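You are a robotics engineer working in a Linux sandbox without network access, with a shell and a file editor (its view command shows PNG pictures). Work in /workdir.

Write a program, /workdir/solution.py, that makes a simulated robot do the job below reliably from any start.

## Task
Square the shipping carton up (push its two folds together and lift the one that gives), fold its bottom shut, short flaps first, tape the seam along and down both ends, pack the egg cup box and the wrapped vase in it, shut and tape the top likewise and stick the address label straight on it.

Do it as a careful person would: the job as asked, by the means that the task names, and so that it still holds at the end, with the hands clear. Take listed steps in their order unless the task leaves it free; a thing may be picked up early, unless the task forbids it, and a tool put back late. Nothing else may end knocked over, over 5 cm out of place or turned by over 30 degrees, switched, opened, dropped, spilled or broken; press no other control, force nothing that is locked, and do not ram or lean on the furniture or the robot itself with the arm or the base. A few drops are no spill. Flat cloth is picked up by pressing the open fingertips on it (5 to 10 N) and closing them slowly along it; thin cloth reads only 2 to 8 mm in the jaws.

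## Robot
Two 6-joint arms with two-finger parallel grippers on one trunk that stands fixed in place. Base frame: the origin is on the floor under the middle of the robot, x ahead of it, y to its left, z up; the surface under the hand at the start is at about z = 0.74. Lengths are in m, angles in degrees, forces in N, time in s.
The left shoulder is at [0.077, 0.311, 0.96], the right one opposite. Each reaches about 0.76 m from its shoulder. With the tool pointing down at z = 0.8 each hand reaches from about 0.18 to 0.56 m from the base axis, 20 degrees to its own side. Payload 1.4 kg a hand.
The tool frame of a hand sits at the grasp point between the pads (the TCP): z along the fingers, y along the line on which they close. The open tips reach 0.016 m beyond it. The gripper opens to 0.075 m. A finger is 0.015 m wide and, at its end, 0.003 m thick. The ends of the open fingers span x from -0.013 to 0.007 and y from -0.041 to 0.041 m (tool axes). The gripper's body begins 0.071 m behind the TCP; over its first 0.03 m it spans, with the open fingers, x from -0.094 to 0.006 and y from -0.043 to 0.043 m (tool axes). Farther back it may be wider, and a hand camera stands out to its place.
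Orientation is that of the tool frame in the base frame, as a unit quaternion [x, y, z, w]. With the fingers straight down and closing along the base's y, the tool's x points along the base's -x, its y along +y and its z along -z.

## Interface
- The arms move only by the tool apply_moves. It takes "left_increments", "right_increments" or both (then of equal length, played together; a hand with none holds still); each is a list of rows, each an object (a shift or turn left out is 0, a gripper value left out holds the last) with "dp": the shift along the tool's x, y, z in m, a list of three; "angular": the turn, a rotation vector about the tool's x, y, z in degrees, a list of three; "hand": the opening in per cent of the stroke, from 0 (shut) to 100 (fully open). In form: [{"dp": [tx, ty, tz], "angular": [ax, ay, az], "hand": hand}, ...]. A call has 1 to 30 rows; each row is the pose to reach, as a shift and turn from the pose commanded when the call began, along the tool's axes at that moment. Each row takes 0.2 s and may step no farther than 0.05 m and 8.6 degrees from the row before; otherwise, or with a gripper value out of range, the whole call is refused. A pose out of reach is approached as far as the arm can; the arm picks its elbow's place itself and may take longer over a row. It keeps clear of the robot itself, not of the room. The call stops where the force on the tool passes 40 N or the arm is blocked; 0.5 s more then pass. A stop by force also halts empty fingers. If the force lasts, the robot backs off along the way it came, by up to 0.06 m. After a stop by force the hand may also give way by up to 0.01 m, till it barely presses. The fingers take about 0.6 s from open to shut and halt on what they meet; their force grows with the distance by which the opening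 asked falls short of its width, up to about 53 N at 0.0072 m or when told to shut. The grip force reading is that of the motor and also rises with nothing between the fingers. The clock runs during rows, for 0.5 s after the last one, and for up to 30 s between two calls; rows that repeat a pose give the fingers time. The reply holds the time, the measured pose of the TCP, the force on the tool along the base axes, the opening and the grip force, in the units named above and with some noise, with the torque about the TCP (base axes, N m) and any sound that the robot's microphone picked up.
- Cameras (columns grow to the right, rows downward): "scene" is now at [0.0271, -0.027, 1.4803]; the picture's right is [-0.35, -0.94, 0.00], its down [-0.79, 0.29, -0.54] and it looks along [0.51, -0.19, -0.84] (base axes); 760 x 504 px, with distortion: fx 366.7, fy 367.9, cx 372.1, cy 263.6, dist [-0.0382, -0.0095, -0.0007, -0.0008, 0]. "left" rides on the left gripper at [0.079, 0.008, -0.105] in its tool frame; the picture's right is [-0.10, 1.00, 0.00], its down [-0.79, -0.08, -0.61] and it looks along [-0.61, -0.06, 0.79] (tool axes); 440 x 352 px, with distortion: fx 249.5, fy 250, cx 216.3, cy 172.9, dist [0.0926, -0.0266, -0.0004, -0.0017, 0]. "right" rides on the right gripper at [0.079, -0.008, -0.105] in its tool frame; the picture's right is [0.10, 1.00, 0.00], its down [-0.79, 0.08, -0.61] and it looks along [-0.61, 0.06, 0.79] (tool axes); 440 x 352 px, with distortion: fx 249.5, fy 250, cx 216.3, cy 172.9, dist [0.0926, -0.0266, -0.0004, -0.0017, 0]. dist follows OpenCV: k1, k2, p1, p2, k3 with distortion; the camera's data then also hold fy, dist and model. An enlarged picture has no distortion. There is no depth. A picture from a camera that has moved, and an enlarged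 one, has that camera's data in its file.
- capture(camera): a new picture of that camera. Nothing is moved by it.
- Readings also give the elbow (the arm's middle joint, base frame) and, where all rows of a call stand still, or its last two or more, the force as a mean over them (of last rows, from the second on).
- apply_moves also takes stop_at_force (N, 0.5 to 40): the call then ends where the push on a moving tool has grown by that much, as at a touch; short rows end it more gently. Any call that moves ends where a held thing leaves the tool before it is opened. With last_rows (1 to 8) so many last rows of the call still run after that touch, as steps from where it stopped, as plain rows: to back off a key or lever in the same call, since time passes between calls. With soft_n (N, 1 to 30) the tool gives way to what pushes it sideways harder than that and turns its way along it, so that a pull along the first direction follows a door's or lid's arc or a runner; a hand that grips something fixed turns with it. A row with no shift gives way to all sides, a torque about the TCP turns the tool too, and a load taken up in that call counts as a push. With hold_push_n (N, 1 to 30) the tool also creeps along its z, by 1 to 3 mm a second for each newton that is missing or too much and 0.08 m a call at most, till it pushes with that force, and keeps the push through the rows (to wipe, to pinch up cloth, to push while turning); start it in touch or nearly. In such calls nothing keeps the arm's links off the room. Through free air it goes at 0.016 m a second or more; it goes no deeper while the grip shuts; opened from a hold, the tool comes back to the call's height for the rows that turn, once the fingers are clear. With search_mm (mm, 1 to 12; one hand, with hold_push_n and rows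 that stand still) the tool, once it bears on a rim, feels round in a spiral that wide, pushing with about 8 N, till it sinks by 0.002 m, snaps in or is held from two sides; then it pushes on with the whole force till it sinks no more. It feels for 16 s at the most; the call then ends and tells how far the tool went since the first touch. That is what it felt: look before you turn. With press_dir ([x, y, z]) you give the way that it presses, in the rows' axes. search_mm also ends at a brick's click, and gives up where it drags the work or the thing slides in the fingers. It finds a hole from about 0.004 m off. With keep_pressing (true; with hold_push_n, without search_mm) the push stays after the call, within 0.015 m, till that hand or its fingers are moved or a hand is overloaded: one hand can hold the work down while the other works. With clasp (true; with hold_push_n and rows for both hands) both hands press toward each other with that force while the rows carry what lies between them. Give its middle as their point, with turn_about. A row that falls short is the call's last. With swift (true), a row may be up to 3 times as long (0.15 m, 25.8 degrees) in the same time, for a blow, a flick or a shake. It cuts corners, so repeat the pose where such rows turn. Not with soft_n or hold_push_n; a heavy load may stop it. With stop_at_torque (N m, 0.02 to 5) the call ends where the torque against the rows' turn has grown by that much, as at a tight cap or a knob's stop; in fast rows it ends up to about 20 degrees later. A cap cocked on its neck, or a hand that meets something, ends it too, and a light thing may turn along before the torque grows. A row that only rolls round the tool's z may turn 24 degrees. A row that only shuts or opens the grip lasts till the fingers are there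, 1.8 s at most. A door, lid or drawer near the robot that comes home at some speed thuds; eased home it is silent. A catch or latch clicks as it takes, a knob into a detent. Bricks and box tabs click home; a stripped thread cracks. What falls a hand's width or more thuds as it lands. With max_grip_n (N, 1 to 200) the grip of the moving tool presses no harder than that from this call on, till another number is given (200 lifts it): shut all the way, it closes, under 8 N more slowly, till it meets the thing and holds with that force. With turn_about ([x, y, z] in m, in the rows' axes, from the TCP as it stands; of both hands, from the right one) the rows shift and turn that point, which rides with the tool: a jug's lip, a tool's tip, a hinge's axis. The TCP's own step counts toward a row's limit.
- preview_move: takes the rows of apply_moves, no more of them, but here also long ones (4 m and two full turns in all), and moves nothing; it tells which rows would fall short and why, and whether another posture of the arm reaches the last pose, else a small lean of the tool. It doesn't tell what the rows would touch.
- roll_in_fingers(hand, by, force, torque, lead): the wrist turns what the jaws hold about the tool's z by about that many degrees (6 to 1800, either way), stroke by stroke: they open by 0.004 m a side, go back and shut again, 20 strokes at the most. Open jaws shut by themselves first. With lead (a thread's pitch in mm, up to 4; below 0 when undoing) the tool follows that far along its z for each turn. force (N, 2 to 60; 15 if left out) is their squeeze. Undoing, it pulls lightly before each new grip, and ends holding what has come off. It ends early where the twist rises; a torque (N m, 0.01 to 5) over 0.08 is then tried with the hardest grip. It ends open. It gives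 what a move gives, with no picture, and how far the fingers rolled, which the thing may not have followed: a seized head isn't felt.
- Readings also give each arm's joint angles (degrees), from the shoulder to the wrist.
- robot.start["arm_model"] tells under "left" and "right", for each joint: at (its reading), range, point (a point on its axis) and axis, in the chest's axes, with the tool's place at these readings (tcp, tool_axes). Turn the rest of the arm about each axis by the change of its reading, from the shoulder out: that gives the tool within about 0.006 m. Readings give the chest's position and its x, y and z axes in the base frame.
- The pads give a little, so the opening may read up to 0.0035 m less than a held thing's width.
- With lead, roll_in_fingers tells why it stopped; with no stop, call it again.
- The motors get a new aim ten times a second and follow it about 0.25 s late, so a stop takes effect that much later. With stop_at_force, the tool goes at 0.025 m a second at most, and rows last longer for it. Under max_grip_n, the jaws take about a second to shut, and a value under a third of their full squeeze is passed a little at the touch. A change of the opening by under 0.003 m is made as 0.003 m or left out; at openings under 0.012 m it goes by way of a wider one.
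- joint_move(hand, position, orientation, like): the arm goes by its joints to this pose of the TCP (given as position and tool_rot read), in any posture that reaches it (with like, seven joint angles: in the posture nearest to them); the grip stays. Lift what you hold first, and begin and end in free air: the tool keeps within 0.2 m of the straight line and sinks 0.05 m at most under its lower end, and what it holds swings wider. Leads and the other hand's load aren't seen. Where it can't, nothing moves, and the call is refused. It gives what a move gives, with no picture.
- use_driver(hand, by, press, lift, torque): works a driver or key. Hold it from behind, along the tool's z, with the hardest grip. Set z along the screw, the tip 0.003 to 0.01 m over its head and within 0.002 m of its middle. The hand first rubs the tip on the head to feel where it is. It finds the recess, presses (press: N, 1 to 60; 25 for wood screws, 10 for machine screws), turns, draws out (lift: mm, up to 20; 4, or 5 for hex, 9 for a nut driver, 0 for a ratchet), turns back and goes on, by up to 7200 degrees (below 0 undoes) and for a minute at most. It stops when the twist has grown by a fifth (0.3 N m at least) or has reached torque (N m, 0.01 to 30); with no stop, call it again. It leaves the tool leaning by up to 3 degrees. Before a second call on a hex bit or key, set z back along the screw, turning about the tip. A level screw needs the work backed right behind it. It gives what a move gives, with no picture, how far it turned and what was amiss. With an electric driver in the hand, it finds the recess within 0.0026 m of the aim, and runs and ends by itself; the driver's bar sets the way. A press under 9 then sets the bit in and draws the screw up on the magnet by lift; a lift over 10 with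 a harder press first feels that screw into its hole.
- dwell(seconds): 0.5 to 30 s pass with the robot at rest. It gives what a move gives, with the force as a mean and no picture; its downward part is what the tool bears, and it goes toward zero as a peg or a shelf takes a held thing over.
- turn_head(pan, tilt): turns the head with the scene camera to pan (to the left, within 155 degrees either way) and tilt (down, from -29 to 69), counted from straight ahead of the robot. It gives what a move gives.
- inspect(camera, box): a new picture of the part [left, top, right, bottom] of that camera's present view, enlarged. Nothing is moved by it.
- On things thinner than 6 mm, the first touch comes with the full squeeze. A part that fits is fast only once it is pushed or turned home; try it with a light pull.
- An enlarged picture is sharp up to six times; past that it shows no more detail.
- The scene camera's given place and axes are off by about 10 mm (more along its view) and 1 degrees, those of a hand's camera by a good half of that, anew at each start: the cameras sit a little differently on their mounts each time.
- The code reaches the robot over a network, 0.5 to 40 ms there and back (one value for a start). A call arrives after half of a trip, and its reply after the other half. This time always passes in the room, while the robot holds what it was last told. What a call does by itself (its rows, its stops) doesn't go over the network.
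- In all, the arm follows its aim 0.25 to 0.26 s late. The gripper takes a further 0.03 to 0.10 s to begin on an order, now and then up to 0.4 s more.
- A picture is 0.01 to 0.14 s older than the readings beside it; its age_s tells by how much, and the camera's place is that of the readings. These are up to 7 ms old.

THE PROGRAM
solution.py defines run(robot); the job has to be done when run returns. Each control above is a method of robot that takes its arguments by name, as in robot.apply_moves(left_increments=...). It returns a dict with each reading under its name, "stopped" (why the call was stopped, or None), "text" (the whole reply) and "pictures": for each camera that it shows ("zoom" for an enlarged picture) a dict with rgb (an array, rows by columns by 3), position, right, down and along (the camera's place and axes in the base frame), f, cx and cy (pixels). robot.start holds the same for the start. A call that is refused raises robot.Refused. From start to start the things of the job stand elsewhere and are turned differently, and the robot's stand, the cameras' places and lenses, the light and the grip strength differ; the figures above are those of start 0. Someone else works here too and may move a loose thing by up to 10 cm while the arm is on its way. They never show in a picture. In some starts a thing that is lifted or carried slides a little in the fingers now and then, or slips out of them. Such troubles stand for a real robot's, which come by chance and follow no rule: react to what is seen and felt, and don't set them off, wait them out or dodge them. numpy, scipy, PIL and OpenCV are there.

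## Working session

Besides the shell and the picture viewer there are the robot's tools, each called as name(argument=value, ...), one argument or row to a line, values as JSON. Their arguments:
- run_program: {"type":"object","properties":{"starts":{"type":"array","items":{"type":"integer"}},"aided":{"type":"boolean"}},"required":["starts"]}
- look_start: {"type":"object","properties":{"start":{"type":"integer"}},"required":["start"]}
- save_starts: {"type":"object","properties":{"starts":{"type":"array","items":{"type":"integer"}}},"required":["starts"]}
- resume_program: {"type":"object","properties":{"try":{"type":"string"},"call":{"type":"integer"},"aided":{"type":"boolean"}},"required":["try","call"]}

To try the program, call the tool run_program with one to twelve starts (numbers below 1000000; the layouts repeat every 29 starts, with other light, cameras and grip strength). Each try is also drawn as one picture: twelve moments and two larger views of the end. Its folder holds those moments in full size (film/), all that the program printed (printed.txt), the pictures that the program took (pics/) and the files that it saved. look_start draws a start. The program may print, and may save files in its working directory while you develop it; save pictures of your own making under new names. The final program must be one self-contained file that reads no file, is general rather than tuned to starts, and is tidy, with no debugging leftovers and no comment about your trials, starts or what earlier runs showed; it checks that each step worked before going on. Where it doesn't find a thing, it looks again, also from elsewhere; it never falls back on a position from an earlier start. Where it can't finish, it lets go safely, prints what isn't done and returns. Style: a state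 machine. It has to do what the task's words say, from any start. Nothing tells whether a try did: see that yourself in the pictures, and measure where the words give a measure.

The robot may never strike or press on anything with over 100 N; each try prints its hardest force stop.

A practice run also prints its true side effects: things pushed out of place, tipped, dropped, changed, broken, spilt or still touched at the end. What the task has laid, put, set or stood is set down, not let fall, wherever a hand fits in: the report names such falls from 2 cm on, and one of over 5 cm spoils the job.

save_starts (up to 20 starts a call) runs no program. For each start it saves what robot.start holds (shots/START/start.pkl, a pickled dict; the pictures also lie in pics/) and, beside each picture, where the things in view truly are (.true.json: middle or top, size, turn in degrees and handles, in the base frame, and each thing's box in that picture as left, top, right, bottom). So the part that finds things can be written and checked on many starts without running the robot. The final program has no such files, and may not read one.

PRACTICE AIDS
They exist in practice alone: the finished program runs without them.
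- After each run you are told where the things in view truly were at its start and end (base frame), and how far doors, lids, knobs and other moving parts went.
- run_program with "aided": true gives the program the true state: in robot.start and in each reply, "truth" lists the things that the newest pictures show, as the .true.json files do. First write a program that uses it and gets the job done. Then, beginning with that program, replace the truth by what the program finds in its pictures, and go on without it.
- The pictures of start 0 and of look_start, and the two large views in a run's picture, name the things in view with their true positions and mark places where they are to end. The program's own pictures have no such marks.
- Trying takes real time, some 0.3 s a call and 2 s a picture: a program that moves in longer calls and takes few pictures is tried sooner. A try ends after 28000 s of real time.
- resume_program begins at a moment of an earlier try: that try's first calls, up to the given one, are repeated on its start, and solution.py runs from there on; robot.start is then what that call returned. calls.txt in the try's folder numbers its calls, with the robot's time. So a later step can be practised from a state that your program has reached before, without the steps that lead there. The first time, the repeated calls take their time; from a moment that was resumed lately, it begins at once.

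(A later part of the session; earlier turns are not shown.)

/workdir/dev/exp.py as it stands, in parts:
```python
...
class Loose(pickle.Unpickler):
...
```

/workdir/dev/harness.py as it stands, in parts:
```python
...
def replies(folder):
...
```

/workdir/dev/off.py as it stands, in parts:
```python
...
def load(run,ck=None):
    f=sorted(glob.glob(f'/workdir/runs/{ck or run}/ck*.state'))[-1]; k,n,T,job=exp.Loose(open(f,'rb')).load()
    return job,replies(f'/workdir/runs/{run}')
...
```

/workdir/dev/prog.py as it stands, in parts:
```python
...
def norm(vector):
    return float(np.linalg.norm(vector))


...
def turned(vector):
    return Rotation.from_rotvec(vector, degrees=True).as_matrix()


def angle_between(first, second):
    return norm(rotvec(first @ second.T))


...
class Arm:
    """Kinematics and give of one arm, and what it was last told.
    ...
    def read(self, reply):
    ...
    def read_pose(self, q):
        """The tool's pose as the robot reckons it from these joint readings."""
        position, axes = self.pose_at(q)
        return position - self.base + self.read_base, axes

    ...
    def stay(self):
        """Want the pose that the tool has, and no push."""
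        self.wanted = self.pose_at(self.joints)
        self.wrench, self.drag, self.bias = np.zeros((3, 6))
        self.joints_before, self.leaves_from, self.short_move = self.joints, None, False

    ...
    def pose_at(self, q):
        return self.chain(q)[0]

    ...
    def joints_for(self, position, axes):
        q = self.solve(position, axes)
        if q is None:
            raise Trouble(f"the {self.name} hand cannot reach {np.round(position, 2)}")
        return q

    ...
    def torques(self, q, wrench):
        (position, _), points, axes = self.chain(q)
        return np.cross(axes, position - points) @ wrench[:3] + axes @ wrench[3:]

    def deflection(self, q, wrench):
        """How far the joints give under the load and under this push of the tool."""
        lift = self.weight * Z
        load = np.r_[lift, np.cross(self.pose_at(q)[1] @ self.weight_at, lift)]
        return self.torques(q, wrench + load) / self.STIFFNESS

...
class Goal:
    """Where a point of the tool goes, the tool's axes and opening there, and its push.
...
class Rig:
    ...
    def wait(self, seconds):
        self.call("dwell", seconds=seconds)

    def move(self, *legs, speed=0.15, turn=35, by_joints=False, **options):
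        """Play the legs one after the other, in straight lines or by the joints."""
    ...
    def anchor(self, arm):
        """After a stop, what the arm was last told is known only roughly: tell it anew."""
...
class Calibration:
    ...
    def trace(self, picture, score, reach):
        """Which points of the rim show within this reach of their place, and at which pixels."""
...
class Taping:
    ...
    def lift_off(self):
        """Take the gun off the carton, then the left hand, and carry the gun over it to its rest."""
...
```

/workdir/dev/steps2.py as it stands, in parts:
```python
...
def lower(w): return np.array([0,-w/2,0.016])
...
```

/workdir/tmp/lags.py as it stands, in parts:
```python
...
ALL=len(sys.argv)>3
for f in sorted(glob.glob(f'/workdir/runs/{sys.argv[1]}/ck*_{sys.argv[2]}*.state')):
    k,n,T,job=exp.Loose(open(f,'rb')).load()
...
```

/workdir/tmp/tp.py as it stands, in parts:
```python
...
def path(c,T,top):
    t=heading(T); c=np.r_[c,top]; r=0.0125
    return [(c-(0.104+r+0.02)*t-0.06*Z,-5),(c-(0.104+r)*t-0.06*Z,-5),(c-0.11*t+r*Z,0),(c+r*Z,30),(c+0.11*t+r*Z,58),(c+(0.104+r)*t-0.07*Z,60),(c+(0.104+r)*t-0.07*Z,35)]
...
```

```bash
cd /workdir; cat > tmp/lags3.py <<'EOF'
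import sys,glob,pickle,re; sys.path.insert(0,'/workdir/dev')
from prog import *
np.set_printoptions(precision=2,suppress=True,linewidth=200)
for run in sorted(glob.glob('/workdir/runs/13[34]_*')):
    site={}
    for l in open(run+'/trace.txt'):
        m=re.match(r'(\d+) (\w+:\d+) (.*)',l)
        if m: site[int(m[1])]=(m[2],m[3])
    f=open(run+'/log.state','rb'); a=Arm('right'); fr=[]; hi=[]; t0=0
    while True:
        try: name,n,r=pickle.load(f)
        except EOFError: break
        if 'left_position' not in r: continue
        dt=r['time_s']-t0; t0=r['time_s']
        if n in site and name=='apply_moves' and '| r ' in site[n][1]:
            a.read(r); q=a.reading[1]; w=-np.r_[r[a.name+'_ft_force'],r[a.name+'_wrist_torque']]
            dq=a.torques(q,w)/a.STIFFNESS; lag=norm(a.pose_at(q+dq)[0]-a.pose_at(q)[0])*1000
            if n<39: fr.append(np.abs(dq))
            if r['stopped'] or (lag>50 and norm(w[:3])<7.5): hi.append((n,site[n][0],round(lag),round(norm(w[:3]),1),round(dt,1),'STOP' if r['stopped'] else ''))
    print(run[14:],np.mean(fr,0),len(hi))
    if run[-4:] in('1175','1186','1178'):
        for h in hi: print('    ',*h)
EOF
python3 tmp/lags3.py
```

```text
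133_start1017 [0.13 0.17 0.28 1.43 0.61 0.26] 23
133_start1160 [0.16 0.21 0.26 1.26 0.69 0.23] 10
133_start1166 [0.09 0.2  0.31 1.37 0.49 0.22] 18
133_start1167 [0.12 0.2  0.36 1.65 0.59 0.28] 22
133_start1169 [0.15 0.16 0.28 1.31 0.7  0.19] 22
133_start1170 [0.13 0.13 0.27 1.4  0.7  0.25] 18
133_start1172 [0.09 0.19 0.39 1.59 0.5  0.22] 13
133_start1173 [0.12 0.18 0.27 1.26 0.71 0.24] 20
134_start1174 [0.09 0.24 0.37 1.67 0.48 0.21] 18
134_start1175 [0.11 0.11 0.33 1.33 0.61 0.22] 20
     238 fold_long_flaps:1687 56 7.0 0.9 
     262 lift_gun:1895 52 6.0 1.9 
     274 approach:2025 56 7.4 2.3 
     275 approach:2026 51 6.7 0.7 
     289 up_the_end:2046 30 3.6 1.4 STOP
     334 roll:1990 50 6.9 1.1 
     339 lift_off:2105 52 5.5 2.1 
     344 lift_off:2111 25 2.6 3.0 STOP
     345 recover:2274 37 3.9 1.2 STOP
     346 recover:2274 26 2.8 1.3 STOP
     347 recover:2274 26 3.6 1.2 STOP
     547 fold_long_flaps:1687 52 6.6 1.1 
     640 lift_off:2105 56 6.0 2.2 
     644 lift_off:2111 41 4.1 2.7 STOP
     645 recover:2274 40 4.0 1.2 STOP
     646 recover:2274 39 4.1 1.2 STOP
     647 recover:2274 24 2.8 1.2 STOP
     661 recover:2274 21 2.5 1.3 STOP
     662 recover:2274 24 3.4 1.2 STOP
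     663 recover:2274 32 3.9 1.3 STOP
134_start1176 [0.18 0.23 0.42 1.8  0.65 0.25] 23
134_start1177 [0.15 0.2  0.33 1.53 0.49 0.3 ] 26
134_start1178 [0.11 0.16 0.36 1.5  0.32 0.3 ] 16
     264 fold_long_flaps:1687 51 5.5 0.7 
     287 lift_gun:1897 56 5.6 1.0 
     300 approach:2026 56 7.0 0.8 
     353 roll:1990 56 7.3 1.2 
     358 lift_off:2105 56 5.5 2.2 
     362 lift_off:2111 55 5.0 2.3 
     369 lay_gun:1948 54 5.7 6.7 
     370 lay_gun:1950 60 5.4 1.8 
     371 lay_gun:1951 56 5.0 0.8 
     547 fold_long_flaps:1687 54 5.8 0.8 
     568 lift_gun:1895 68 5.8 1.9 
     580 approach:2025 55 6.5 2.6 
     641 lift_off:2111 62 5.8 2.3 
     648 lay_gun:1948 52 5.6 6.8 
     650 lay_gun:1950 57 5.4 1.7 
     651 lay_gun:1951 53 4.9 0.8 
134_start1180 [0.09 0.23 0.33 1.38 0.43 0.24] 1
134_start1181 [0.11 0.22 0.32 1.36 0.62 0.27] 17
134_start1184 [0.14 0.17 0.32 1.54 0.53 0.2 ] 13
134_start1185 [0.08 0.18 0.28 1.48 0.52 0.26] 24
134_start1186 [0.17 0.25 0.32 1.46 0.52 0.22] 62
     278 draw_gun:1799 65 5.3 2.4 
     292 draw_gun:1799 64 4.8 2.1 
     307 draw_gun:1799 52 4.3 2.2 
     321 draw_gun:1799 63 4.5 2.1 
     357 lift_gun:1895 77 6.2 2.0 
     358 lift_gun:1897 67 6.3 0.9 
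     372 approach:2025 51 6.0 2.5 
     400 roll:1990 51 4.9 2.6 
     438 lift_off:2111 41 4.1 2.8 STOP
     439 recover:2274 33 3.5 1.3 STOP
     440 recover:2274 33 3.5 1.2 STOP
     441 recover:2274 26 3.1 1.2 STOP
     461 recover:2274 21 2.5 1.2 STOP
     462 recover:2274 29 3.4 1.3 STOP
     463 recover:2274 22 2.8 1.2 STOP
     474 recover:2274 51 5.3 0.7 
     487 lay_gun:1949 73 6.1 0.7 
     488 lay_gun:1949 77 6.3 0.8 
     489 lay_gun:1950 82 6.4 1.7 
     492 lay_gun:1951 38 3.5 1.3 STOP
     495 recover:2279 35 4.4 1.4 STOP
     498 recover:2279 38 3.5 1.4 STOP
     500 recover:2279 37 4.2 1.5 STOP
     505 lay_gun:1948 75 6.5 5.8 
     506 lay_gun:1949 54 4.6 0.7 
     507 lay_gun:1949 67 6.0 0.7 
     508 lay_gun:1949 62 5.1 0.7 
     509 lay_gun:1950 69 5.7 1.7 
     511 lay_gun:1951 26 2.6 1.2 STOP
     513 recover:2279 31 3.3 1.4 STOP
     515 recover:2279 30 4.1 1.4 STOP
     517 recover:2279 30 3.1 1.4 STOP
     522 lay_gun:1948 83 7.2 5.7 
     523 lay_gun:1949 79 6.8 0.8 
     524 lay_gun:1949 77 6.6 0.9 
     525 lay_gun:1950 81 6.6 1.8 
     526 lay_gun:1951 76 5.9 0.8 
     670 fold_short_flaps:1642 50 6.1 0.9 
     671 fold_short_flaps:1642 59 6.8 0.9 
     739 draw_gun:1799 63 5.0 2.7 
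     753 draw_gun:1799 58 4.5 2.3 
     804 lift_gun:1895 73 6.0 1.9 
     814 lay_gun:1948 65 5.8 7.0 
     815 lay_gun:1950 66 5.1 1.7 
     816 lay_gun:1951 80 6.3 0.7 
     817 lay_gun:1951 69 5.5 0.9 
     857 lift_gun:1895 57 4.9 1.9 
     869 approach:2025 57 6.8 2.6 
     870 approach:2026 33 3.7 1.2 STOP
     874 recover:2279 25 3.0 1.4 STOP
     878 recover:2279 30 3.6 1.4 STOP
     882 recover:2279 28 3.5 1.5 STOP
     902 recover:2279 32 3.9 1.4 STOP
     906 recover:2279 24 2.9 1.4 STOP
     910 recover:2279 28 3.6 1.4 STOP
     918 approach:2025 28 3.1 2.0 STOP
     922 recover:2279 32 3.6 1.4 STOP
     926 recover:2279 28 3.4 1.4 STOP
     930 recover:2279 35 4.0 1.4 STOP
     953 recover:2279 28 3.4 1.4 STOP
     957 recover:2279 33 3.8 1.4 STOP
     961 recover:2279 24 3.1 1.4 STOP
134_start1187 [0.14 0.21 0.37 1.48 0.55 0.24] 29
134_start1188 [0.18 0.2  0.29 1.34 0.56 0.27] 8
```

```bash
cd /workdir; cat > dev/s_block.py <<'EOF'
a=rig.right
def rep(tag):
    p,R=a.read_pose(sent[0]); p2,R2=a.read_pose(a.reading[1])
    print(tag,px.n,'lag',np.round((p-p2)*1000),round(norm(p-p2)*1000),'rot %.1f'%angle_between(R,R2),'dq',np.round(sent[0]-a.reading[1],1),'F',px.last['right_ft_force'],'dt %.1f'%(px.last['time_s']-t[0]),'STOP' if px.last['stopped'] else '',file=tr)
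sent=[None]; t=[0]
call=Rig.call
def spy(self,name,**k):
    sent[0]=a.sent.copy(); t[0]=px.last.get('time_s',0); r=call(self,name,**k)
    if name=='apply_moves' and 'right_increments' in k: rep('   n=%d'%len(k['right_increments']))
    return r
Rig.call=spy
try: job.taping.lift_off()
except Trouble as e: print(e); print(px.last['text'],file=tr)
here=Goal(a.position+0.02*Z,a.axes)
def reset():
    a.stay(); a.wanted=here.point,here.axes; a.sent=a.joints_for(*a.wanted)-a.offsets+a.deflection(a.joints,np.zeros(6)); a.adrift=True; rig.anchor(a); a.leaves_from=None
    print('reset',px.last['stopped'],np.round((a.position-here.point)*1000),file=tr)
reset()
for name,ways in (('down',[-0.03*Z]),('up',[0.03*Z]),('up1',[0.01*Z]),('side',[0.04*X]),('updown',[0.04*Z,0.03*Z]),('upside',[0.04*Z,0.04*Z+0.02*X]),('slowup',[0.03*Z])):
    print('--',name,file=tr)
    try: rig.move(*[{a:Goal(here.point+w)} for w in ways],speed=0.02 if name=='slowup' else 0.1)
    except Trouble as e: print(name,e)
    reset()
EOF
echo '{"snap":{},"visits":5,"script":"s_block.py"}' > dev/cfg.json; cat solution.py
```

```text
import sys
sys.path.insert(0,'/workdir/dev')
def run(robot):
    import exp
    exp.run(robot)
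```

resume_program(
  try="134_start1175",
  call=338,
  aided=true,
)

```text
start 1175: the program ran to its end; ended at 489 s after 21 calls; force stops 0; side effects: parcel gun is still touched; picture: runs/135_start1175/film.png
truly, at the start (base frame, m): shipping carton middle [0.42, -0.001, 0.742], turned -103.0 degrees; egg cup box middle [0.478, 0.162, 0.763], turned -175.0 degrees; shipping carton inside top [0.374, 0.01, 0.813], turned -103.0 degrees; wrapped vase middle [0.602, 0.184, 0.762], turned 80.0 degrees; address label middle [0.362, -0.315, 0.815], turned -98.0 degrees; shipping carton back wall middle [0.388, -0.137, 0.751], turned to 178.0 degrees (shut 90.0, open 0.0); shipping carton back bottom flap middle [0.302, -0.117, 0.751], turned to 0.0 degrees (shut 90.0, open 0.0); label feeder middle [0.388, -0.319, 0.777], turned -98.0 degrees; shipping carton back top flap middle [0.475, -0.157, 0.751], turned to 0.0 degrees (shut 90.0, open 0.0); shipping carton front bottom flap middle [0.334, 0.02, 0.742], turned to 0.0 degrees (shut 90.0, open 0.0); shipping carton left wall middle [0.427, 0.029, 0.748], turned to 2.0 degrees (shut 90.0, open 0.0); shipping carton front top flap middle [0.507, -0.021, 0.742], turned to 0.0 degrees (shut 90.0, open 0.0); shipping carton left bottom flap middle [0.344, 0.048, 0.748], turned to 0.0 degrees (shut 90.0, open 0.0); shipping carton left top flap middle [0.51, 0.009, 0.748], turned to 0.0 degrees (shut 90.0, open 0.0); red tape gun middle [0.562, -0.418, 0.769], turned 102.0 degrees
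truly, at the end (base frame, m): shipping carton middle [0.414, -0.072, 0.864], turned -23.0 degrees; egg cup box middle [0.312, 0.577, 0.763], turned -139.0 degrees; wrapped vase middle [0.423, 0.489, 0.762], turned 41.0 degrees; red tape gun middle [0.308, 0.059, 1.12], turned -31.0 degrees; shipping carton left bottom flap middle [0.383, 0.017, 0.913], turned to 90.9 degrees (shut 90.0, open 0.0); shipping carton back bottom flap middle [0.461, 0.025, 0.917], turned to 90.3 degrees (shut 90.0, open 0.0); shipping carton left wall middle [0.35, 0.032, 0.864], turned to 87.3 degrees (shut 90.0, open 0.0); shipping carton front bottom flap middle [0.427, -0.039, 0.917], turned to 90.3 degrees (shut 90.0, open 0.0); shipping carton left top flap middle [0.35, 0.032, 0.779], turned to -0.0 degrees (shut 90.0, open 0.0); shipping carton front top flap middle [0.414, -0.071, 0.775], turned to 1.4 degrees (shut 90.0, open 0.0)
truly, parts that move: shipping carton back wall turns from 90 (shut) to 0 (open) degrees: 178 at the start, 45 to 178 on the way, 92.7 at the end; shipping carton back bottom flap turns from 90 (shut) to 0 (open) degrees: 0 at the start, -15 to 90.4 on the way, 90.3 at the end; shipping carton back top flap turns from 90 (shut) to 0 (open) degrees: 0 at the start, 0 to 2.2 on the way, 0.3 at the end; shipping carton front bottom flap turns from 90 (shut) to 0 (open) degrees: 0 at the start, -0.7 to 90.4 on the way, 90.3 at the end; shipping carton left wall turns from 90 (shut) to 0 (open) degrees: 2 at the start, 2 to 135 on the way, 87.3 at the end; shipping carton front top flap turns from 90 (shut) to 0 (open) degrees: 0 at the start, 0 to 1.7 on the way, 1.4 at the end; shipping carton left bottom flap turns from 90 (shut) to 0 (open) degrees: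 0 at the start, 0 to 150.2 on the way, 90.9 at the end; shipping carton left top flap turns from 90 (shut) to 0 (open) degrees: 0 at the start, 0 to 0 on the way, -0 at the end
134_start1175/ck338_CHECK_TAPE_461.2.state 461.2 [-0. -0.  0.]
the move was stopped: stopped in row 9 (right hand): the arm was blocked; the commanded pose is now the measured one
down the move was stopped: stopped in row 2 (right hand): the arm was blocked; the commanded pose is now the measured one
side the move was stopped: stopped in row 2 (right hand): the arm was blocked; the commanded pose is now the measured one
updown the move was stopped: stopped in row 3 (right hand): the arm was blocked; the commanded pose is now the measured one
```

```bash
cd /workdir; grep -v "^[0-9]* [a-z_<>]*:[0-9]* |" runs/135_start1175/trace.txt | cut -c1-220
```

```text
   n=8 339 lag [-1.  4. 36.] 37 rot 4.5 dq [ 0.8 -1.6 -3.6  1.  -2.   0.7] F [0.0, -3.0, -4.8] dt 2.4 
   n=9 344 lag [ 3. -8. 72.] 73 rot 10.7 dq [-1.2 -1.3 -5.4 -4.   0.9  0.4] F [0.6, -0.7, -2.9] dt 3.1 STOP
time_s: 473.2
left_position: [0.3249, 0.3623, 1.003]
left_tool_rot: [0.082, 0.944, 0.0, 0.319]
left_ft_force: [0.4, -0.9, -0.1]
left_wrist_torque: [0.0, 0.0, -0.01]
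left_width: 0.0
left_grasp_force: 45.1
left_joint angles: [-17.9, -23.4, 0.0, 122.6, 45.8, 76.4, -23.5]
left_elbow: [-0.0209, 0.2739, 1.202]
right_position: [0.2673, 0.0815, 1.1978]
right_tool_rot: [-0.498, 0.531, 0.255, 0.637]
right_ft_force: [0.6, -0.7, -2.9]
right_wrist_torque: [0.19, 0.1, 0.05]
right_width: 0.0218
right_grasp_force: 58.9
right_joint angles: [62.7, -16.1, 0.0, 110.9, -1.4, 87.8, -21.5]
right_elbow: [0.036, -0.347, 1.2141]
right joints allow a turn about the tool's z of: [140.0, -90.0]
chest position: [0.0001, 0.0, 0.9601]
chest axes: [[1.0, 0.0, -0.0001], [0.0, 1.0, 0.0], [0.0001, 0.0, 1.0]]
head pan, tilt: [0.0, 57.1]
stops so far: 2
stopped in row 9 (right hand): the arm was blocked; the commanded pose is now the measured one
reset None [-1. -0. -1.]
-- down
   n=2 346 lag [ 2. -3. 71.] 71 rot 14.4 dq [ -0.1  -2.6  -0.8 -10.7  -0.3  -2.1] F [0.0, 0.4, -2.9] dt 1.4 STOP
reset None [-1. -1. -6.]
-- up
   n=2 348 lag [ 1. -2. 35.] 35 rot 5.8 dq [ 0.1 -0.2 -2.6 -2.6 -0.4 -1.9] F [0.2, -1.7, -6.0] dt 0.9 
reset None [ -0.   2. -18.]
-- up1
   n=1 350 lag [ 0. -3. 51.] 51 rot 8.4 dq [ 0.1 -1.  -3.1 -4.1 -0.4 -1.8] F [-0.2, -1.2, -5.8] dt 0.7 
reset None [ 1.  4. -9.]
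-- side
   n=2 352 lag [ 6.  2. 77.] 77 rot 14.8 dq [-0.4 -0.8 -3.4 -9.8  0.6 -2.9] F [1.1, -0.7, -4.0] dt 1.5 STOP
reset None [-3.  3. -9.]
-- updown
   n=3 354 lag [-1. -8. 64.] 65 rot 12.6 dq [ 0.3 -2.6 -1.  -8.6 -1.2 -2. ] F [-0.3, -0.6, -3.8] dt 1.6 STOP
reset None [ -0.   2. -24.]
-- upside
   n=3 356 lag [-0. -2. 41.] 41 rot 7.3 dq [-0.3 -0.4 -2.8 -3.5  1.2 -2.3] F [0.1, -0.4, -6.3] dt 1.1 
reset None [ -1.   3. -22.]
-- slowup
   n=8 358 lag [ 1. -1. 42.] 42 rot 7.1 dq [ 0.2 -0.2 -2.9 -3.8 -0.9 -1.1] F [-0.8, -1.9, -6.3] dt 2.1 
reset None [  1.   2. -21.]
```

```bash
cd /workdir; cat > dev/s_block.py <<'EOF'
a=rig.right; rng=np.random.default_rng(0); out=[]
try: job.taping.lift_off()
except Trouble as e: print(e)
def state():
    p,R=a.read_pose(a.sent); p2,R2=a.read_pose(a.reading[1])
    return dict(lag=(p-p2)*1000,rot=angle_between(R,R2),dq=a.sent-a.reading[1],F=np.array(px.last.get('right_mean force',px.last['right_ft_force'])),T=np.array(px.last['right_wrist_torque']),q=a.reading[1].copy())
def reset(here):
    a.stay(); a.wanted=here.point,here.axes; a.sent=a.joints_for(*a.wanted)-a.offsets+a.deflection(a.joints_for(*a.wanted),np.zeros(6)); a.adrift=True; rig.anchor(a); a.leaves_from=None
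poses=[Goal(a.position+0.02*Z,a.axes),a.rests,Goal([0.6,-0.25,1.12],aim(20,0))]
for k,here in enumerate(poses):
    here.point=np.array(here.point)
    reset(here)
    for i in range(22):
        w=rng.normal(size=3)*0.015; R=turned(rng.normal(size=3)*2.5)@here.axes
        try: rig.move({a:Goal(here.point+w,R)},speed=0.1)
        except Trouble as e:
            print(k,'move STOP',np.round(w*1000),file=tr); reset(here); rig.wait(0.5)
        rig.wait(1.0); s=state()
        r=rig.call('apply_moves',right_increments=[{'dp':[0,0,0]}]*2); s['stop']=r['stopped']; s['k']=k; out.append(s)
        print(k,'lag',np.round(s['lag']),round(norm(s['lag'])),'rot %.1f'%s['rot'],'dq',np.round(s['dq'],1),'F',np.round(s['F'],1),'%.1f'%norm(s['F']),'STOP' if r['stopped'] else '',file=tr)
        if r['stopped']: reset(here)
pickle.dump(out,open('/workdir/tmp/block.pkl','wb'))
EOF
```

```text
(no output)
```

resume_program(
  try="134_start1175",
  call=338,
  aided=true,
)

```text
start 1175: the program ran to its end; ended at 748 s after 249 calls; force stops 0; side effects: parcel gun is still touched; picture: runs/136_start1175/film.png
truly, at the start (base frame, m): shipping carton middle [0.42, -0.001, 0.742], turned -103.0 degrees; egg cup box middle [0.478, 0.162, 0.763], turned -175.0 degrees; shipping carton inside top [0.374, 0.01, 0.813], turned -103.0 degrees; wrapped vase middle [0.602, 0.184, 0.762], turned 80.0 degrees; address label middle [0.362, -0.315, 0.815], turned -98.0 degrees; shipping carton back wall middle [0.388, -0.137, 0.751], turned to 178.0 degrees (shut 90.0, open 0.0); shipping carton back bottom flap middle [0.302, -0.117, 0.751], turned to 0.0 degrees (shut 90.0, open 0.0); label feeder middle [0.388, -0.319, 0.777], turned -98.0 degrees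; shipping carton back top flap middle [0.475, -0.157, 0.751], turned to 0.0 degrees (shut 90.0, open 0.0); shipping carton front bottom flap middle [0.334, 0.02, 0.742], turned to 0.0 degrees (shut 90.0, open 0.0); shipping carton left wall middle [0.427, 0.029, 0.748], turned to 2.0 degrees (shut 90.0, open 0.0); shipping carton front top flap middle [0.507, -0.021, 0.742], turned to 0.0 degrees (shut 90.0, open 0.0); shipping carton left bottom flap middle [0.344, 0.048, 0.748], turned to 0.0 degrees (shut 90.0, open 0.0); shipping carton left top flap middle [0.51, 0.009, 0.748], turned to 0.0 degrees (shut 90.0, open 0.0); red tape gun middle [0.562, -0.418, 0.769], turned 102.0 degrees
truly, at the end (base frame, m): shipping carton middle [0.414, -0.072, 0.864], turned -23.0 degrees; egg cup box middle [0.312, 0.577, 0.763], turned -139.0 degrees; shipping carton inside top [0.441, -0.006, 0.911], turned -23.0 degrees; wrapped vase middle [0.423, 0.489, 0.762], turned 41.0 degrees; address label middle [0.362, -0.315, 0.815], turned -98.0 degrees; red tape gun middle [0.61, -0.271, 1.048], turned 9.0 degrees; shipping carton right bottom flap middle [0.506, -0.031, 0.913], turned to 90.1 degrees (shut 90.0, open 0.0); shipping carton right wall middle [0.538, -0.046, 0.864], turned to 87.3 degrees (shut 90.0, open 0.0); shipping carton front bottom flap middle [0.427, -0.039, 0.917], turned to 90.3 degrees (shut 90.0, open 0.0); shipping carton left wall middle [0.35, 0.032, 0.864], turned to 87.3 degrees (shut 90.0, open 0.0); shipping carton left bottom flap middle [0.382, 0.017, 0.913], turned to 90.9 degrees (shut 90.0, open 0.0); shipping carton back wall middle [0.475, 0.058, 0.864], turned to 92.7 degrees (shut 90.0, open 0.0); shipping carton back bottom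 flap middle [0.461, 0.025, 0.917], turned to 90.3 degrees (shut 90.0, open 0.0); shipping carton left top flap middle [0.35, 0.032, 0.779], turned to -0.0 degrees (shut 90.0, open 0.0); label feeder middle [0.388, -0.319, 0.777], turned -98.0 degrees; shipping carton front top flap middle [0.414, -0.071, 0.775], turned to 1.4 degrees (shut 90.0, open 0.0)
truly, parts that move: shipping carton back wall turns from 90 (shut) to 0 (open) degrees: 178 at the start, 92.7 to 178 on the way, 92.7 at the end; shipping carton back bottom flap turns from 90 (shut) to 0 (open) degrees: 0 at the start, 0 to 90.4 on the way, 90.3 at the end; shipping carton back top flap turns from 90 (shut) to 0 (open) degrees: 0 at the start, 0 to 0 on the way, 0 at the end; shipping carton front bottom flap turns from 90 (shut) to 0 (open) degrees: 0 at the start, 0 to 90.3 on the way, 90.3 at the end; shipping carton left wall turns from 90 (shut) to 0 (open) degrees: 2 at the start, 2 to 87.3 on the way, 87.3 at the end; shipping carton front top flap turns from 90 (shut) to 0 (open) degrees: 0 at the start, 0 to 1.4 on the way, 1.4 at the end; shipping carton left bottom flap turns from 90 (shut) to 0 (open) degrees: 0 at the start, 0 to 90.9 on the way, 90.9 at the end; shipping carton left top flap turns from 90 (shut) to 0 (open) degrees: 0 at the start, 0 to 0 on the way, -0 at the end
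134_start1175/ck338_CHECK_TAPE_461.2.state 461.2 [-0. -0.  0.]
the move was stopped: stopped in row 9 (right hand): the arm was blocked; the commanded pose is now the measured one
```

```bash
cd /workdir; grep -v "^[0-9]* [a-z_<>]*:[0-9]* |" runs/136_start1175/trace.txt | cut -c1-220
```

```text
0 lag [-1. -5. 48.] 48 rot 8.1 dq [-0.2 -1.1 -2.8 -3.8  0.3 -2.2] F [-0.9 -0.2 -5.7] 5.7 
0 lag [ 5. -2. 50.] 50 rot 8.8 dq [-0.1 -0.7 -2.7 -4.8 -1.1 -2.4] F [-1.1 -1.2 -5.7] 5.9 
0 move STOP [-35.  -3. -19.]
0 lag [ 1.  1. 48.] 48 rot 8.8 dq [-0.1 -0.5 -2.3 -5.9  0.3 -1.2] F [-0.5 -1.1 -5.2] 5.3 
0 lag [ 1. -1. 38.] 38 rot 8.2 dq [-0.3 -0.7 -0.4 -6.9  0.5 -1.2] F [-0.3  0.2 -3. ] 3.0 
0 lag [ 1. -3. 47.] 47 rot 8.0 dq [-0.1 -1.1 -2.7 -3.7 -0.1 -2.2] F [-1.  -0.8 -5.6] 5.8 
0 move STOP [-15.  -3.  -2.]
0 lag [ 3.  0. 52.] 52 rot 9.9 dq [-0.1 -0.7 -2.2 -6.7 -0.1 -1.9] F [-0.9 -1.1 -5.4] 5.6 
0 move STOP [-10.  -2.  12.]
0 lag [ 2. -1. 46.] 47 rot 8.0 dq [ 0.1 -0.5 -2.7 -4.7 -0.9 -1. ] F [-0.5 -1.5 -6. ] 6.2 
0 lag [ 2. -1. 43.] 43 rot 7.5 dq [-0.5 -0.6 -2.7 -3.9  0.7 -1. ] F [-1.2 -1.4 -6.3] 6.5 
0 lag [ 3.  0. 45.] 45 rot 7.8 dq [ 0.1 -0.3 -3.  -4.  -0.7 -2.1] F [-0.6 -1.7 -5.9] 6.2 
0 move STOP [-19.   6.   6.]
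0 lag [ 2.  1. 52.] 52 rot 9.4 dq [-0.3 -0.5 -2.7 -6.1  0.5 -1.3] F [-0.9 -1.7 -5.6] 6.0 
0 lag [  1. -10.  49.] 50 rot 8.5 dq [-0.4 -1.8 -2.3 -4.2 -0.6 -1. ] F [-0.3 -0.2 -6. ] 6.0 
0 lag [ 5. -1. 42.] 42 rot 7.3 dq [-0.6 -0.4 -2.8 -3.6  0.4 -2.2] F [-1.4 -1.2 -6.1] 6.4 
0 lag [ 0. -6. 37.] 37 rot 7.6 dq [-0.4 -1.5 -0.7 -4.6  0.5 -2.4] F [ 0.2  1.2 -2.9] 3.2 
0 lag [ 2.  1. 35.] 35 rot 7.4 dq [ 0.4 -0.6 -0.4 -6.4 -1.4 -1.1] F [ 0.6 -0.2 -2.8] 2.8 
0 move STOP [-19.   9.   9.]
0 lag [ 5. -2. 47.] 48 rot 8.6 dq [-0.3 -0.6 -2.4 -5.3 -0.5 -1.8] F [-0.6 -1.2 -5.2] 5.4 
0 lag [-2.  2. 44.] 44 rot 7.6 dq [ 0.5 -0.4 -2.7 -3.9 -0.1 -2.1] F [-0.6 -1.9 -5.9] 6.2 
0 lag [ 1. -7. 34.] 34 rot 7.0 dq [-0.5 -2.2  0.1 -4.2  0.3 -2.1] F [ 0.7  1.8 -2.9] 3.4 
0 move STOP [ -2. -16.  13.]
0 lag [ 2.  1. 36.] 36 rot 7.7 dq [ 0.2 -0.6 -0.5 -6.5 -0.7 -1. ] F [ 0.4 -0.3 -2.7] 2.7 
0 move STOP [-34.   6.  -9.]
0 lag [ 3. -0. 52.] 52 rot 9.4 dq [-0.2 -0.6 -2.6 -5.9  0.1 -2.1] F [-1.  -1.1 -5.5] 5.7 
0 lag [-0. -3. 45.] 45 rot 7.7 dq [-0.3 -0.7 -2.8 -4.1  0.3 -0.8] F [-1.2 -0.6 -5.9] 6.0 
0 lag [ 4. -1. 47.] 47 rot 7.8 dq [-0.1 -0.4 -3.2 -3.9 -0.7 -2.1] F [-0.6 -1.6 -5.9] 6.2 
0 move STOP [-21.   4.  -9.]
0 lag [ 2.  1. 51.] 51 rot 9.5 dq [-0.1 -0.5 -2.4 -6.5  0.  -1.2] F [-0.7 -1.2 -5.3] 5.5 
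1 lag [ 1.  3. 28.] 28 rot 5.8 dq [ 0.4 -0.5 -2.1 -3.5  0.1  0.3] F [-1.4  0.1 -5.1] 5.3 
1 lag [-5.  0. 20.] 21 rot 6.1 dq [-0.1 -1.8 -0.4 -3.  -0.  -1.1] F [ 1.6 -0.2 -3.3] 3.7 
1 lag [ 1. -2. 22.] 22 rot 7.0 dq [-0.3 -0.6 -0.9 -4.7  0.4 -0.9] F [ 0.1  0.4 -3.2] 3.2 
1 lag [-0.  1. 34.] 34 rot 7.5 dq [ 0.4 -1.1 -2.3 -3.3 -0.5 -1. ] F [-0.4 -0.4 -5.1] 5.2 
1 lag [ 2.  2. 31.] 31 rot 7.2 dq [ 0.2 -0.6 -2.6 -2.9  0.8 -1.3] F [-1.6  0.6 -5.3] 5.6 
1 lag [-7. -0. 45.] 45 rot 9.3 dq [-0.4 -2.1 -2.4 -5.  -0.2  0.3] F [ 0.4  0.2 -5.2] 5.2 
1 lag [-0.  4. 36.] 36 rot 8.9 dq [ 0.4 -0.6 -2.4 -5.2  0.9 -0.6] F [-1.8  0.3 -5.4] 5.7 
1 lag [-5. -1. 23.] 24 rot 6.9 dq [-0.4 -1.4  0.2 -6.  -0.2  0.3] F [ 0.9  0.5 -3.2] 3.4 
1 lag [-5.  0. 33.] 33 rot 7.8 dq [-0.2 -1.9 -2.2 -2.5  0.2 -1.3] F [-0.2  0.5 -5.3] 5.3 
1 lag [-4.  1. 35.] 35 rot 9.5 dq [ 0.3 -1.7 -0.7 -5.9 -0.8 -1.5] F [ 1.4 -0.5 -3. ] 3.4 
1 lag [-0. -1. 37.] 37 rot 8.7 dq [-0.3 -0.5 -2.5 -6.2  0.2  0.4] F [-1.3  0.8 -5.1] 5.3 
1 lag [-5.  1. 22.] 23 rot 6.5 dq [ 0.  -2.1 -0.7 -1.9 -0.1 -1.9] F [ 1.7 -0.1 -3.3] 3.8 
1 lag [ 1. -1. 25.] 25 rot 6.5 dq [-0.2 -0.4 -2.2 -2.9  0.7 -1.1] F [-1.3  0.8 -5.3] 5.5 
1 lag [-4.  3. 33.] 33 rot 8.0 dq [ 0.5 -2.1 -0.6 -5.3 -0.9 -0.1] F [ 2.1 -0.7 -3.2] 3.9 
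1 lag [-6.  0. 27.] 28 rot 7.2 dq [-0.3 -1.6 -0.2 -5.8 -0.   0.5] F [ 1.5 -0.  -3.2] 3.5 
1 lag [-7.  5. 35.] 36 rot 7.9 dq [ 0.4 -2.4 -1.9 -2.8  0.3 -0.9] F [ 0.3 -0.2 -5.1] 5.1 
1 lag [ 1.  1. 24.] 24 rot 6.3 dq [-0.  -0.5 -2.2 -2.7  1.1 -0.9] F [-1.3  1.3 -5.3] 5.6 
1 lag [-5. -1. 29.] 30 rot 8.2 dq [-0.2 -2.2 -0.3 -5.4 -1.1 -0.3] F [ 1.8 -0.3 -3.1] 3.6 
1 lag [ 2.  3. 27.] 27 rot 6.4 dq [ 0.5 -0.6 -2.3 -2.5 -0.1 -1.2] F [-1.5  0.2 -5.7] 5.9 
1 lag [-3.  2. 33.] 33 rot 9.0 dq [ 0.3 -2.  -0.3 -6.  -0.2 -1. ] F [ 1.7 -0.8 -2.7] 3.3 
1 lag [ 1. -1. 33.] 33 rot 8.0 dq [-0.2 -0.1 -2.5 -5.9  0.5  0.6] F [-1.8  0.8 -5. ] 5.4 
1 lag [-6.  2. 27.] 27 rot 7.3 dq [ 0.5 -2.4 -0.2 -3.5 -0.8 -1.5] F [ 1.8 -0.8 -3.4] 3.9 
2 lag [-0. -2. 40.] 40 rot 9.2 dq [ 0.1 -0.5 -0.3 -7.9 -0.8 -1.2] F [ 0.2 -0.  -2.9] 2.9 
2 lag [ 3.  1. 45.] 45 rot 8.0 dq [ 0.1 -0.3 -3.  -4.1  0.5 -1.3] F [-2.8 -0.  -4.7] 5.5 
2 move STOP [  1. -11. -19.]
2 lag [-5.  2. 68.] 69 rot 11.4 dq [ 0.4 -3.  -2.3 -5.7 -0.3 -1.1] F [ 0.2 -0.4 -5.2] 5.3 STOP
2 lag [ 0. -0. 37.] 37 rot 8.2 dq [ 0.1 -0.5 -0.4 -7.4 -0.6 -0.1] F [ 0.4 -0.2 -2.9] 3.0 
2 move STOP [-10.  11. -18.]
2 lag [ 2. -5. 54.] 55 rot 10.0 dq [-0.4 -0.9 -2.3 -6.8 -0.3  0.1] F [-1.6 -0.  -4.8] 5.1 STOP
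2 move STOP [-14.   8.  -4.]
2 lag [ 1. -5. 44.] 45 rot 8.3 dq [-0.3 -0.9 -1.9 -5.1 -0.4 -0.9] F [-1.   0.2 -4.6] 4.7 
2 lag [ 5.  0. 45.] 45 rot 8.1 dq [ 0.3 -0.3 -2.9 -4.3 -0.7 -1.5] F [-2.6 -0.1 -4.8] 5.4 
2 move STOP [-2. -9.  1.]
2 lag [-4.  3. 74.] 74 rot 12.6 dq [ 0.4 -2.8 -2.7 -6.7  0.2 -1.1] F [-0.2 -0.3 -5.3] 5.3 STOP
2 lag [-0. -1. 49.] 49 rot 9.0 dq [-0.3 -0.5 -2.4 -6.1  0.6  0.1] F [-2.3  0.6 -4.5] 5.1 
2 move STOP [-14.  10.   5.]
2 lag [ 2. -1. 50.] 50 rot 9.2 dq [-0.1 -0.5 -2.5 -6.1  0.2 -0.2] F [-2.2  0.3 -4.4] 5.0 
2 lag [ 4. -2. 41.] 42 rot 7.8 dq [-0.  -0.2 -2.3 -4.9 -0.5 -0.9] F [-2.6 -0.2 -4.8] 5.5 
2 lag [-9. -0. 48.] 48 rot 7.9 dq [-0.3 -2.9 -0.7 -4.3  0.6 -0.2] F [ 2.4  0.3 -3.7] 4.5 
2 move STOP [  5. -16.  18.]
2 lag [-7.  1. 56.] 57 rot 10.2 dq [ 0.3 -2.7 -0.4 -7.2 -0.6  0.2] F [ 2.  -0.2 -3.8] 4.3 STOP
2 lag [ 3.  2. 45.] 45 rot 8.3 dq [ 0.5 -0.6 -2.2 -5.  -0.8 -1.3] F [-2.8 -0.4 -5.2] 5.9 
2 lag [-0.  2. 40.] 40 rot 8.2 dq [ 0.4 -0.6 -0.7 -6.9 -0.7  0.1] F [ 0.1 -0.2 -3.1] 3.1 
2 move STOP [22. -1. -6.]
2 lag [-6.  2. 52.] 53 rot 9.8 dq [ 0.5 -2.5 -0.5 -6.5 -0.6 -0.7] F [ 2.  -0.2 -3.6] 4.1 STOP
2 move STOP [-21.  30.  14.]
2 lag [ 2.  2. 55.] 55 rot 10.2 dq [-0.  -0.6 -2.5 -7.1  0.7  0.1] F [-2.1  0.  -4.7] 5.1 
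2 lag [ 1. -1. 37.] 37 rot 8.0 dq [-0.3 -0.5 -0.6 -7.1  0.6  0.3] F [ 0.   0.5 -3.1] 3.1 
2 lag [ 4. -1. 41.] 42 rot 7.7 dq [-0.  -0.5 -2.1 -4.6 -0.3 -0.9] F [-2.5 -0.1 -4.9] 5.5 
2 move STOP [  3.  17. -16.]
2 lag [-5.  0. 70.] 70 rot 11.5 dq [-0.2 -2.8 -2.4 -6.3  0.8  0.1] F [ 0.2  0.2 -5.3] 5.3 STOP
2 move STOP [-12.  -7. -15.]
2 lag [-0.  2. 46.] 47 rot 8.2 dq [ 0.4 -1.  -2.1 -5.  -0.4 -0.2] F [-0.9 -0.4 -4.4] 4.5 
2 lag [ 4. -3. 43.] 43 rot 7.8 dq [-0.3 -0.3 -2.9 -4.   0.4 -1.4] F [-2.7  0.6 -5.1] 5.8 
```

```bash
cd /workdir; cat > tmp/lags4.py <<'EOF'
import sys,glob,pickle,re; sys.path.insert(0,'/workdir/dev')
from prog import *
from harness import *
import exp
np.set_printoptions(precision=1,suppress=True,linewidth=200)
for run in sorted(glob.glob(f'/workdir/runs/{sys.argv[1]}')):
  R=replies(run)
  for f in sorted(glob.glob(f'{run}/ck*_{sys.argv[2]}*.state')):
    k,n,T,job=exp.Loose(open(f,'rb')).load()
    class Rep:
        Refused=KeyError; all=[x for x in R if x[1]>n]; t=k[0]
        def __getattr__(s,name):
            def g(**kw):
                while s.all[0][0]!=name: s.all.pop(0)
                nm,m,r=s.all.pop(0)
                if 'right_increments' in kw:
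                    a=job.rig.right; a.read(r); p,Q=a.read_pose(a.sent); p2,Q2=a.read_pose(a.reading[1])
                    if norm(p-p2)>0.048 and norm(r['right_ft_force'])<9: print(run[-4:],m,'lag',(p-p2)*1000,round(norm(p-p2)*1000),'rot',round(angle_between(Q,Q2),1),'dq',a.sent-a.reading[1],'F',r['right_ft_force'],'rows',len(kw['right_increments']),'dt %.1f'%(r['time_s']-s.t),str(r['stopped'])[:20])
                s.t=r.get('time_s',s.t)
                return r
            return g
    job.rig.robot=Rep()
    try: getattr(job,job.state.name.lower())()
    except Exception as e: print('exc',repr(e)[:80])
EOF
python3 tmp/lags4.py '134_start117[48]' LAY_GUN;  python3 tmp/lags4.py '134_start1186' LAY_GUN | head -12; python3 tmp/lags4.py '134_start118[46]' TAKE_GUN
```

```text
1186 491 lag [19.5 -1.  47.4] 51 rot 7.4 dq [-0.4 -2.9 -1.  -3.   1.6  1.3] F [2.1, -0.6, -4.9] rows 1 dt 0.7 None
1186 492 lag [32.8  0.4 72.4] 79 rot 11.8 dq [-0.5 -3.6 -2.7 -4.4  2.6  2.4] F [-0.4, -0.1, -3.5] rows 1 dt 1.3 stopped in row 1 (ri
exc Trouble('the move was stopped: stopped in row 1 (right hand): the arm was blocke
1186 511 lag [24.7  6.2 62.9] 68 rot 10.2 dq [-0.2 -3.9 -1.1 -4.3  3.7  1.8] F [-0.1, 0.4, -2.6] rows 1 dt 1.2 stopped in row 1 (ri
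exc Trouble('the move was stopped: stopped in row 1 (right hand): the arm was blocke
1184 268 lag [19.4  4.3 45.8] 50 rot 6.7 dq [ 0.3 -3.6 -1.  -1.6  1.9  1.6] F [1.3, -0.9, -6.1] rows 6 dt 1.7 None
1186 359 lag [17.3  8.7 57.9] 61 rot 7.4 dq [ 0.4 -3.9 -0.9 -2.   1.8  1.4] F [2.9, -0.5, -5.4] rows 7 dt 1.9 None
1186 806 lag [12.8 10.2 53.2] 56 rot 6.4 dq [ 0.5 -4.1 -0.1 -1.6  2.   1.4] F [3.8, -0.3, -4.1] rows 7 dt 1.9 None
1186 807 lag [ 8.6 10.4 46.6] 49 rot 6.2 dq [ 0.6 -3.4 -0.8 -1.3  1.6  2.4] F [3.7, 0.4, -3.2] rows 6 dt 1.8 None
1186 859 lag [13.6  9.9 50.9] 54 rot 6.3 dq [ 0.5 -3.6 -0.7 -1.5  2.   1.2] F [5.2, -0.9, -4.3] rows 7 dt 2.0 None
1186 860 lag [ 8.6  7.5 46.8] 48 rot 6.3 dq [ 0.3 -3.5 -0.6 -1.5  1.9  2.1] F [4.0, 0.4, -3.2] rows 6 dt 1.8 None
```

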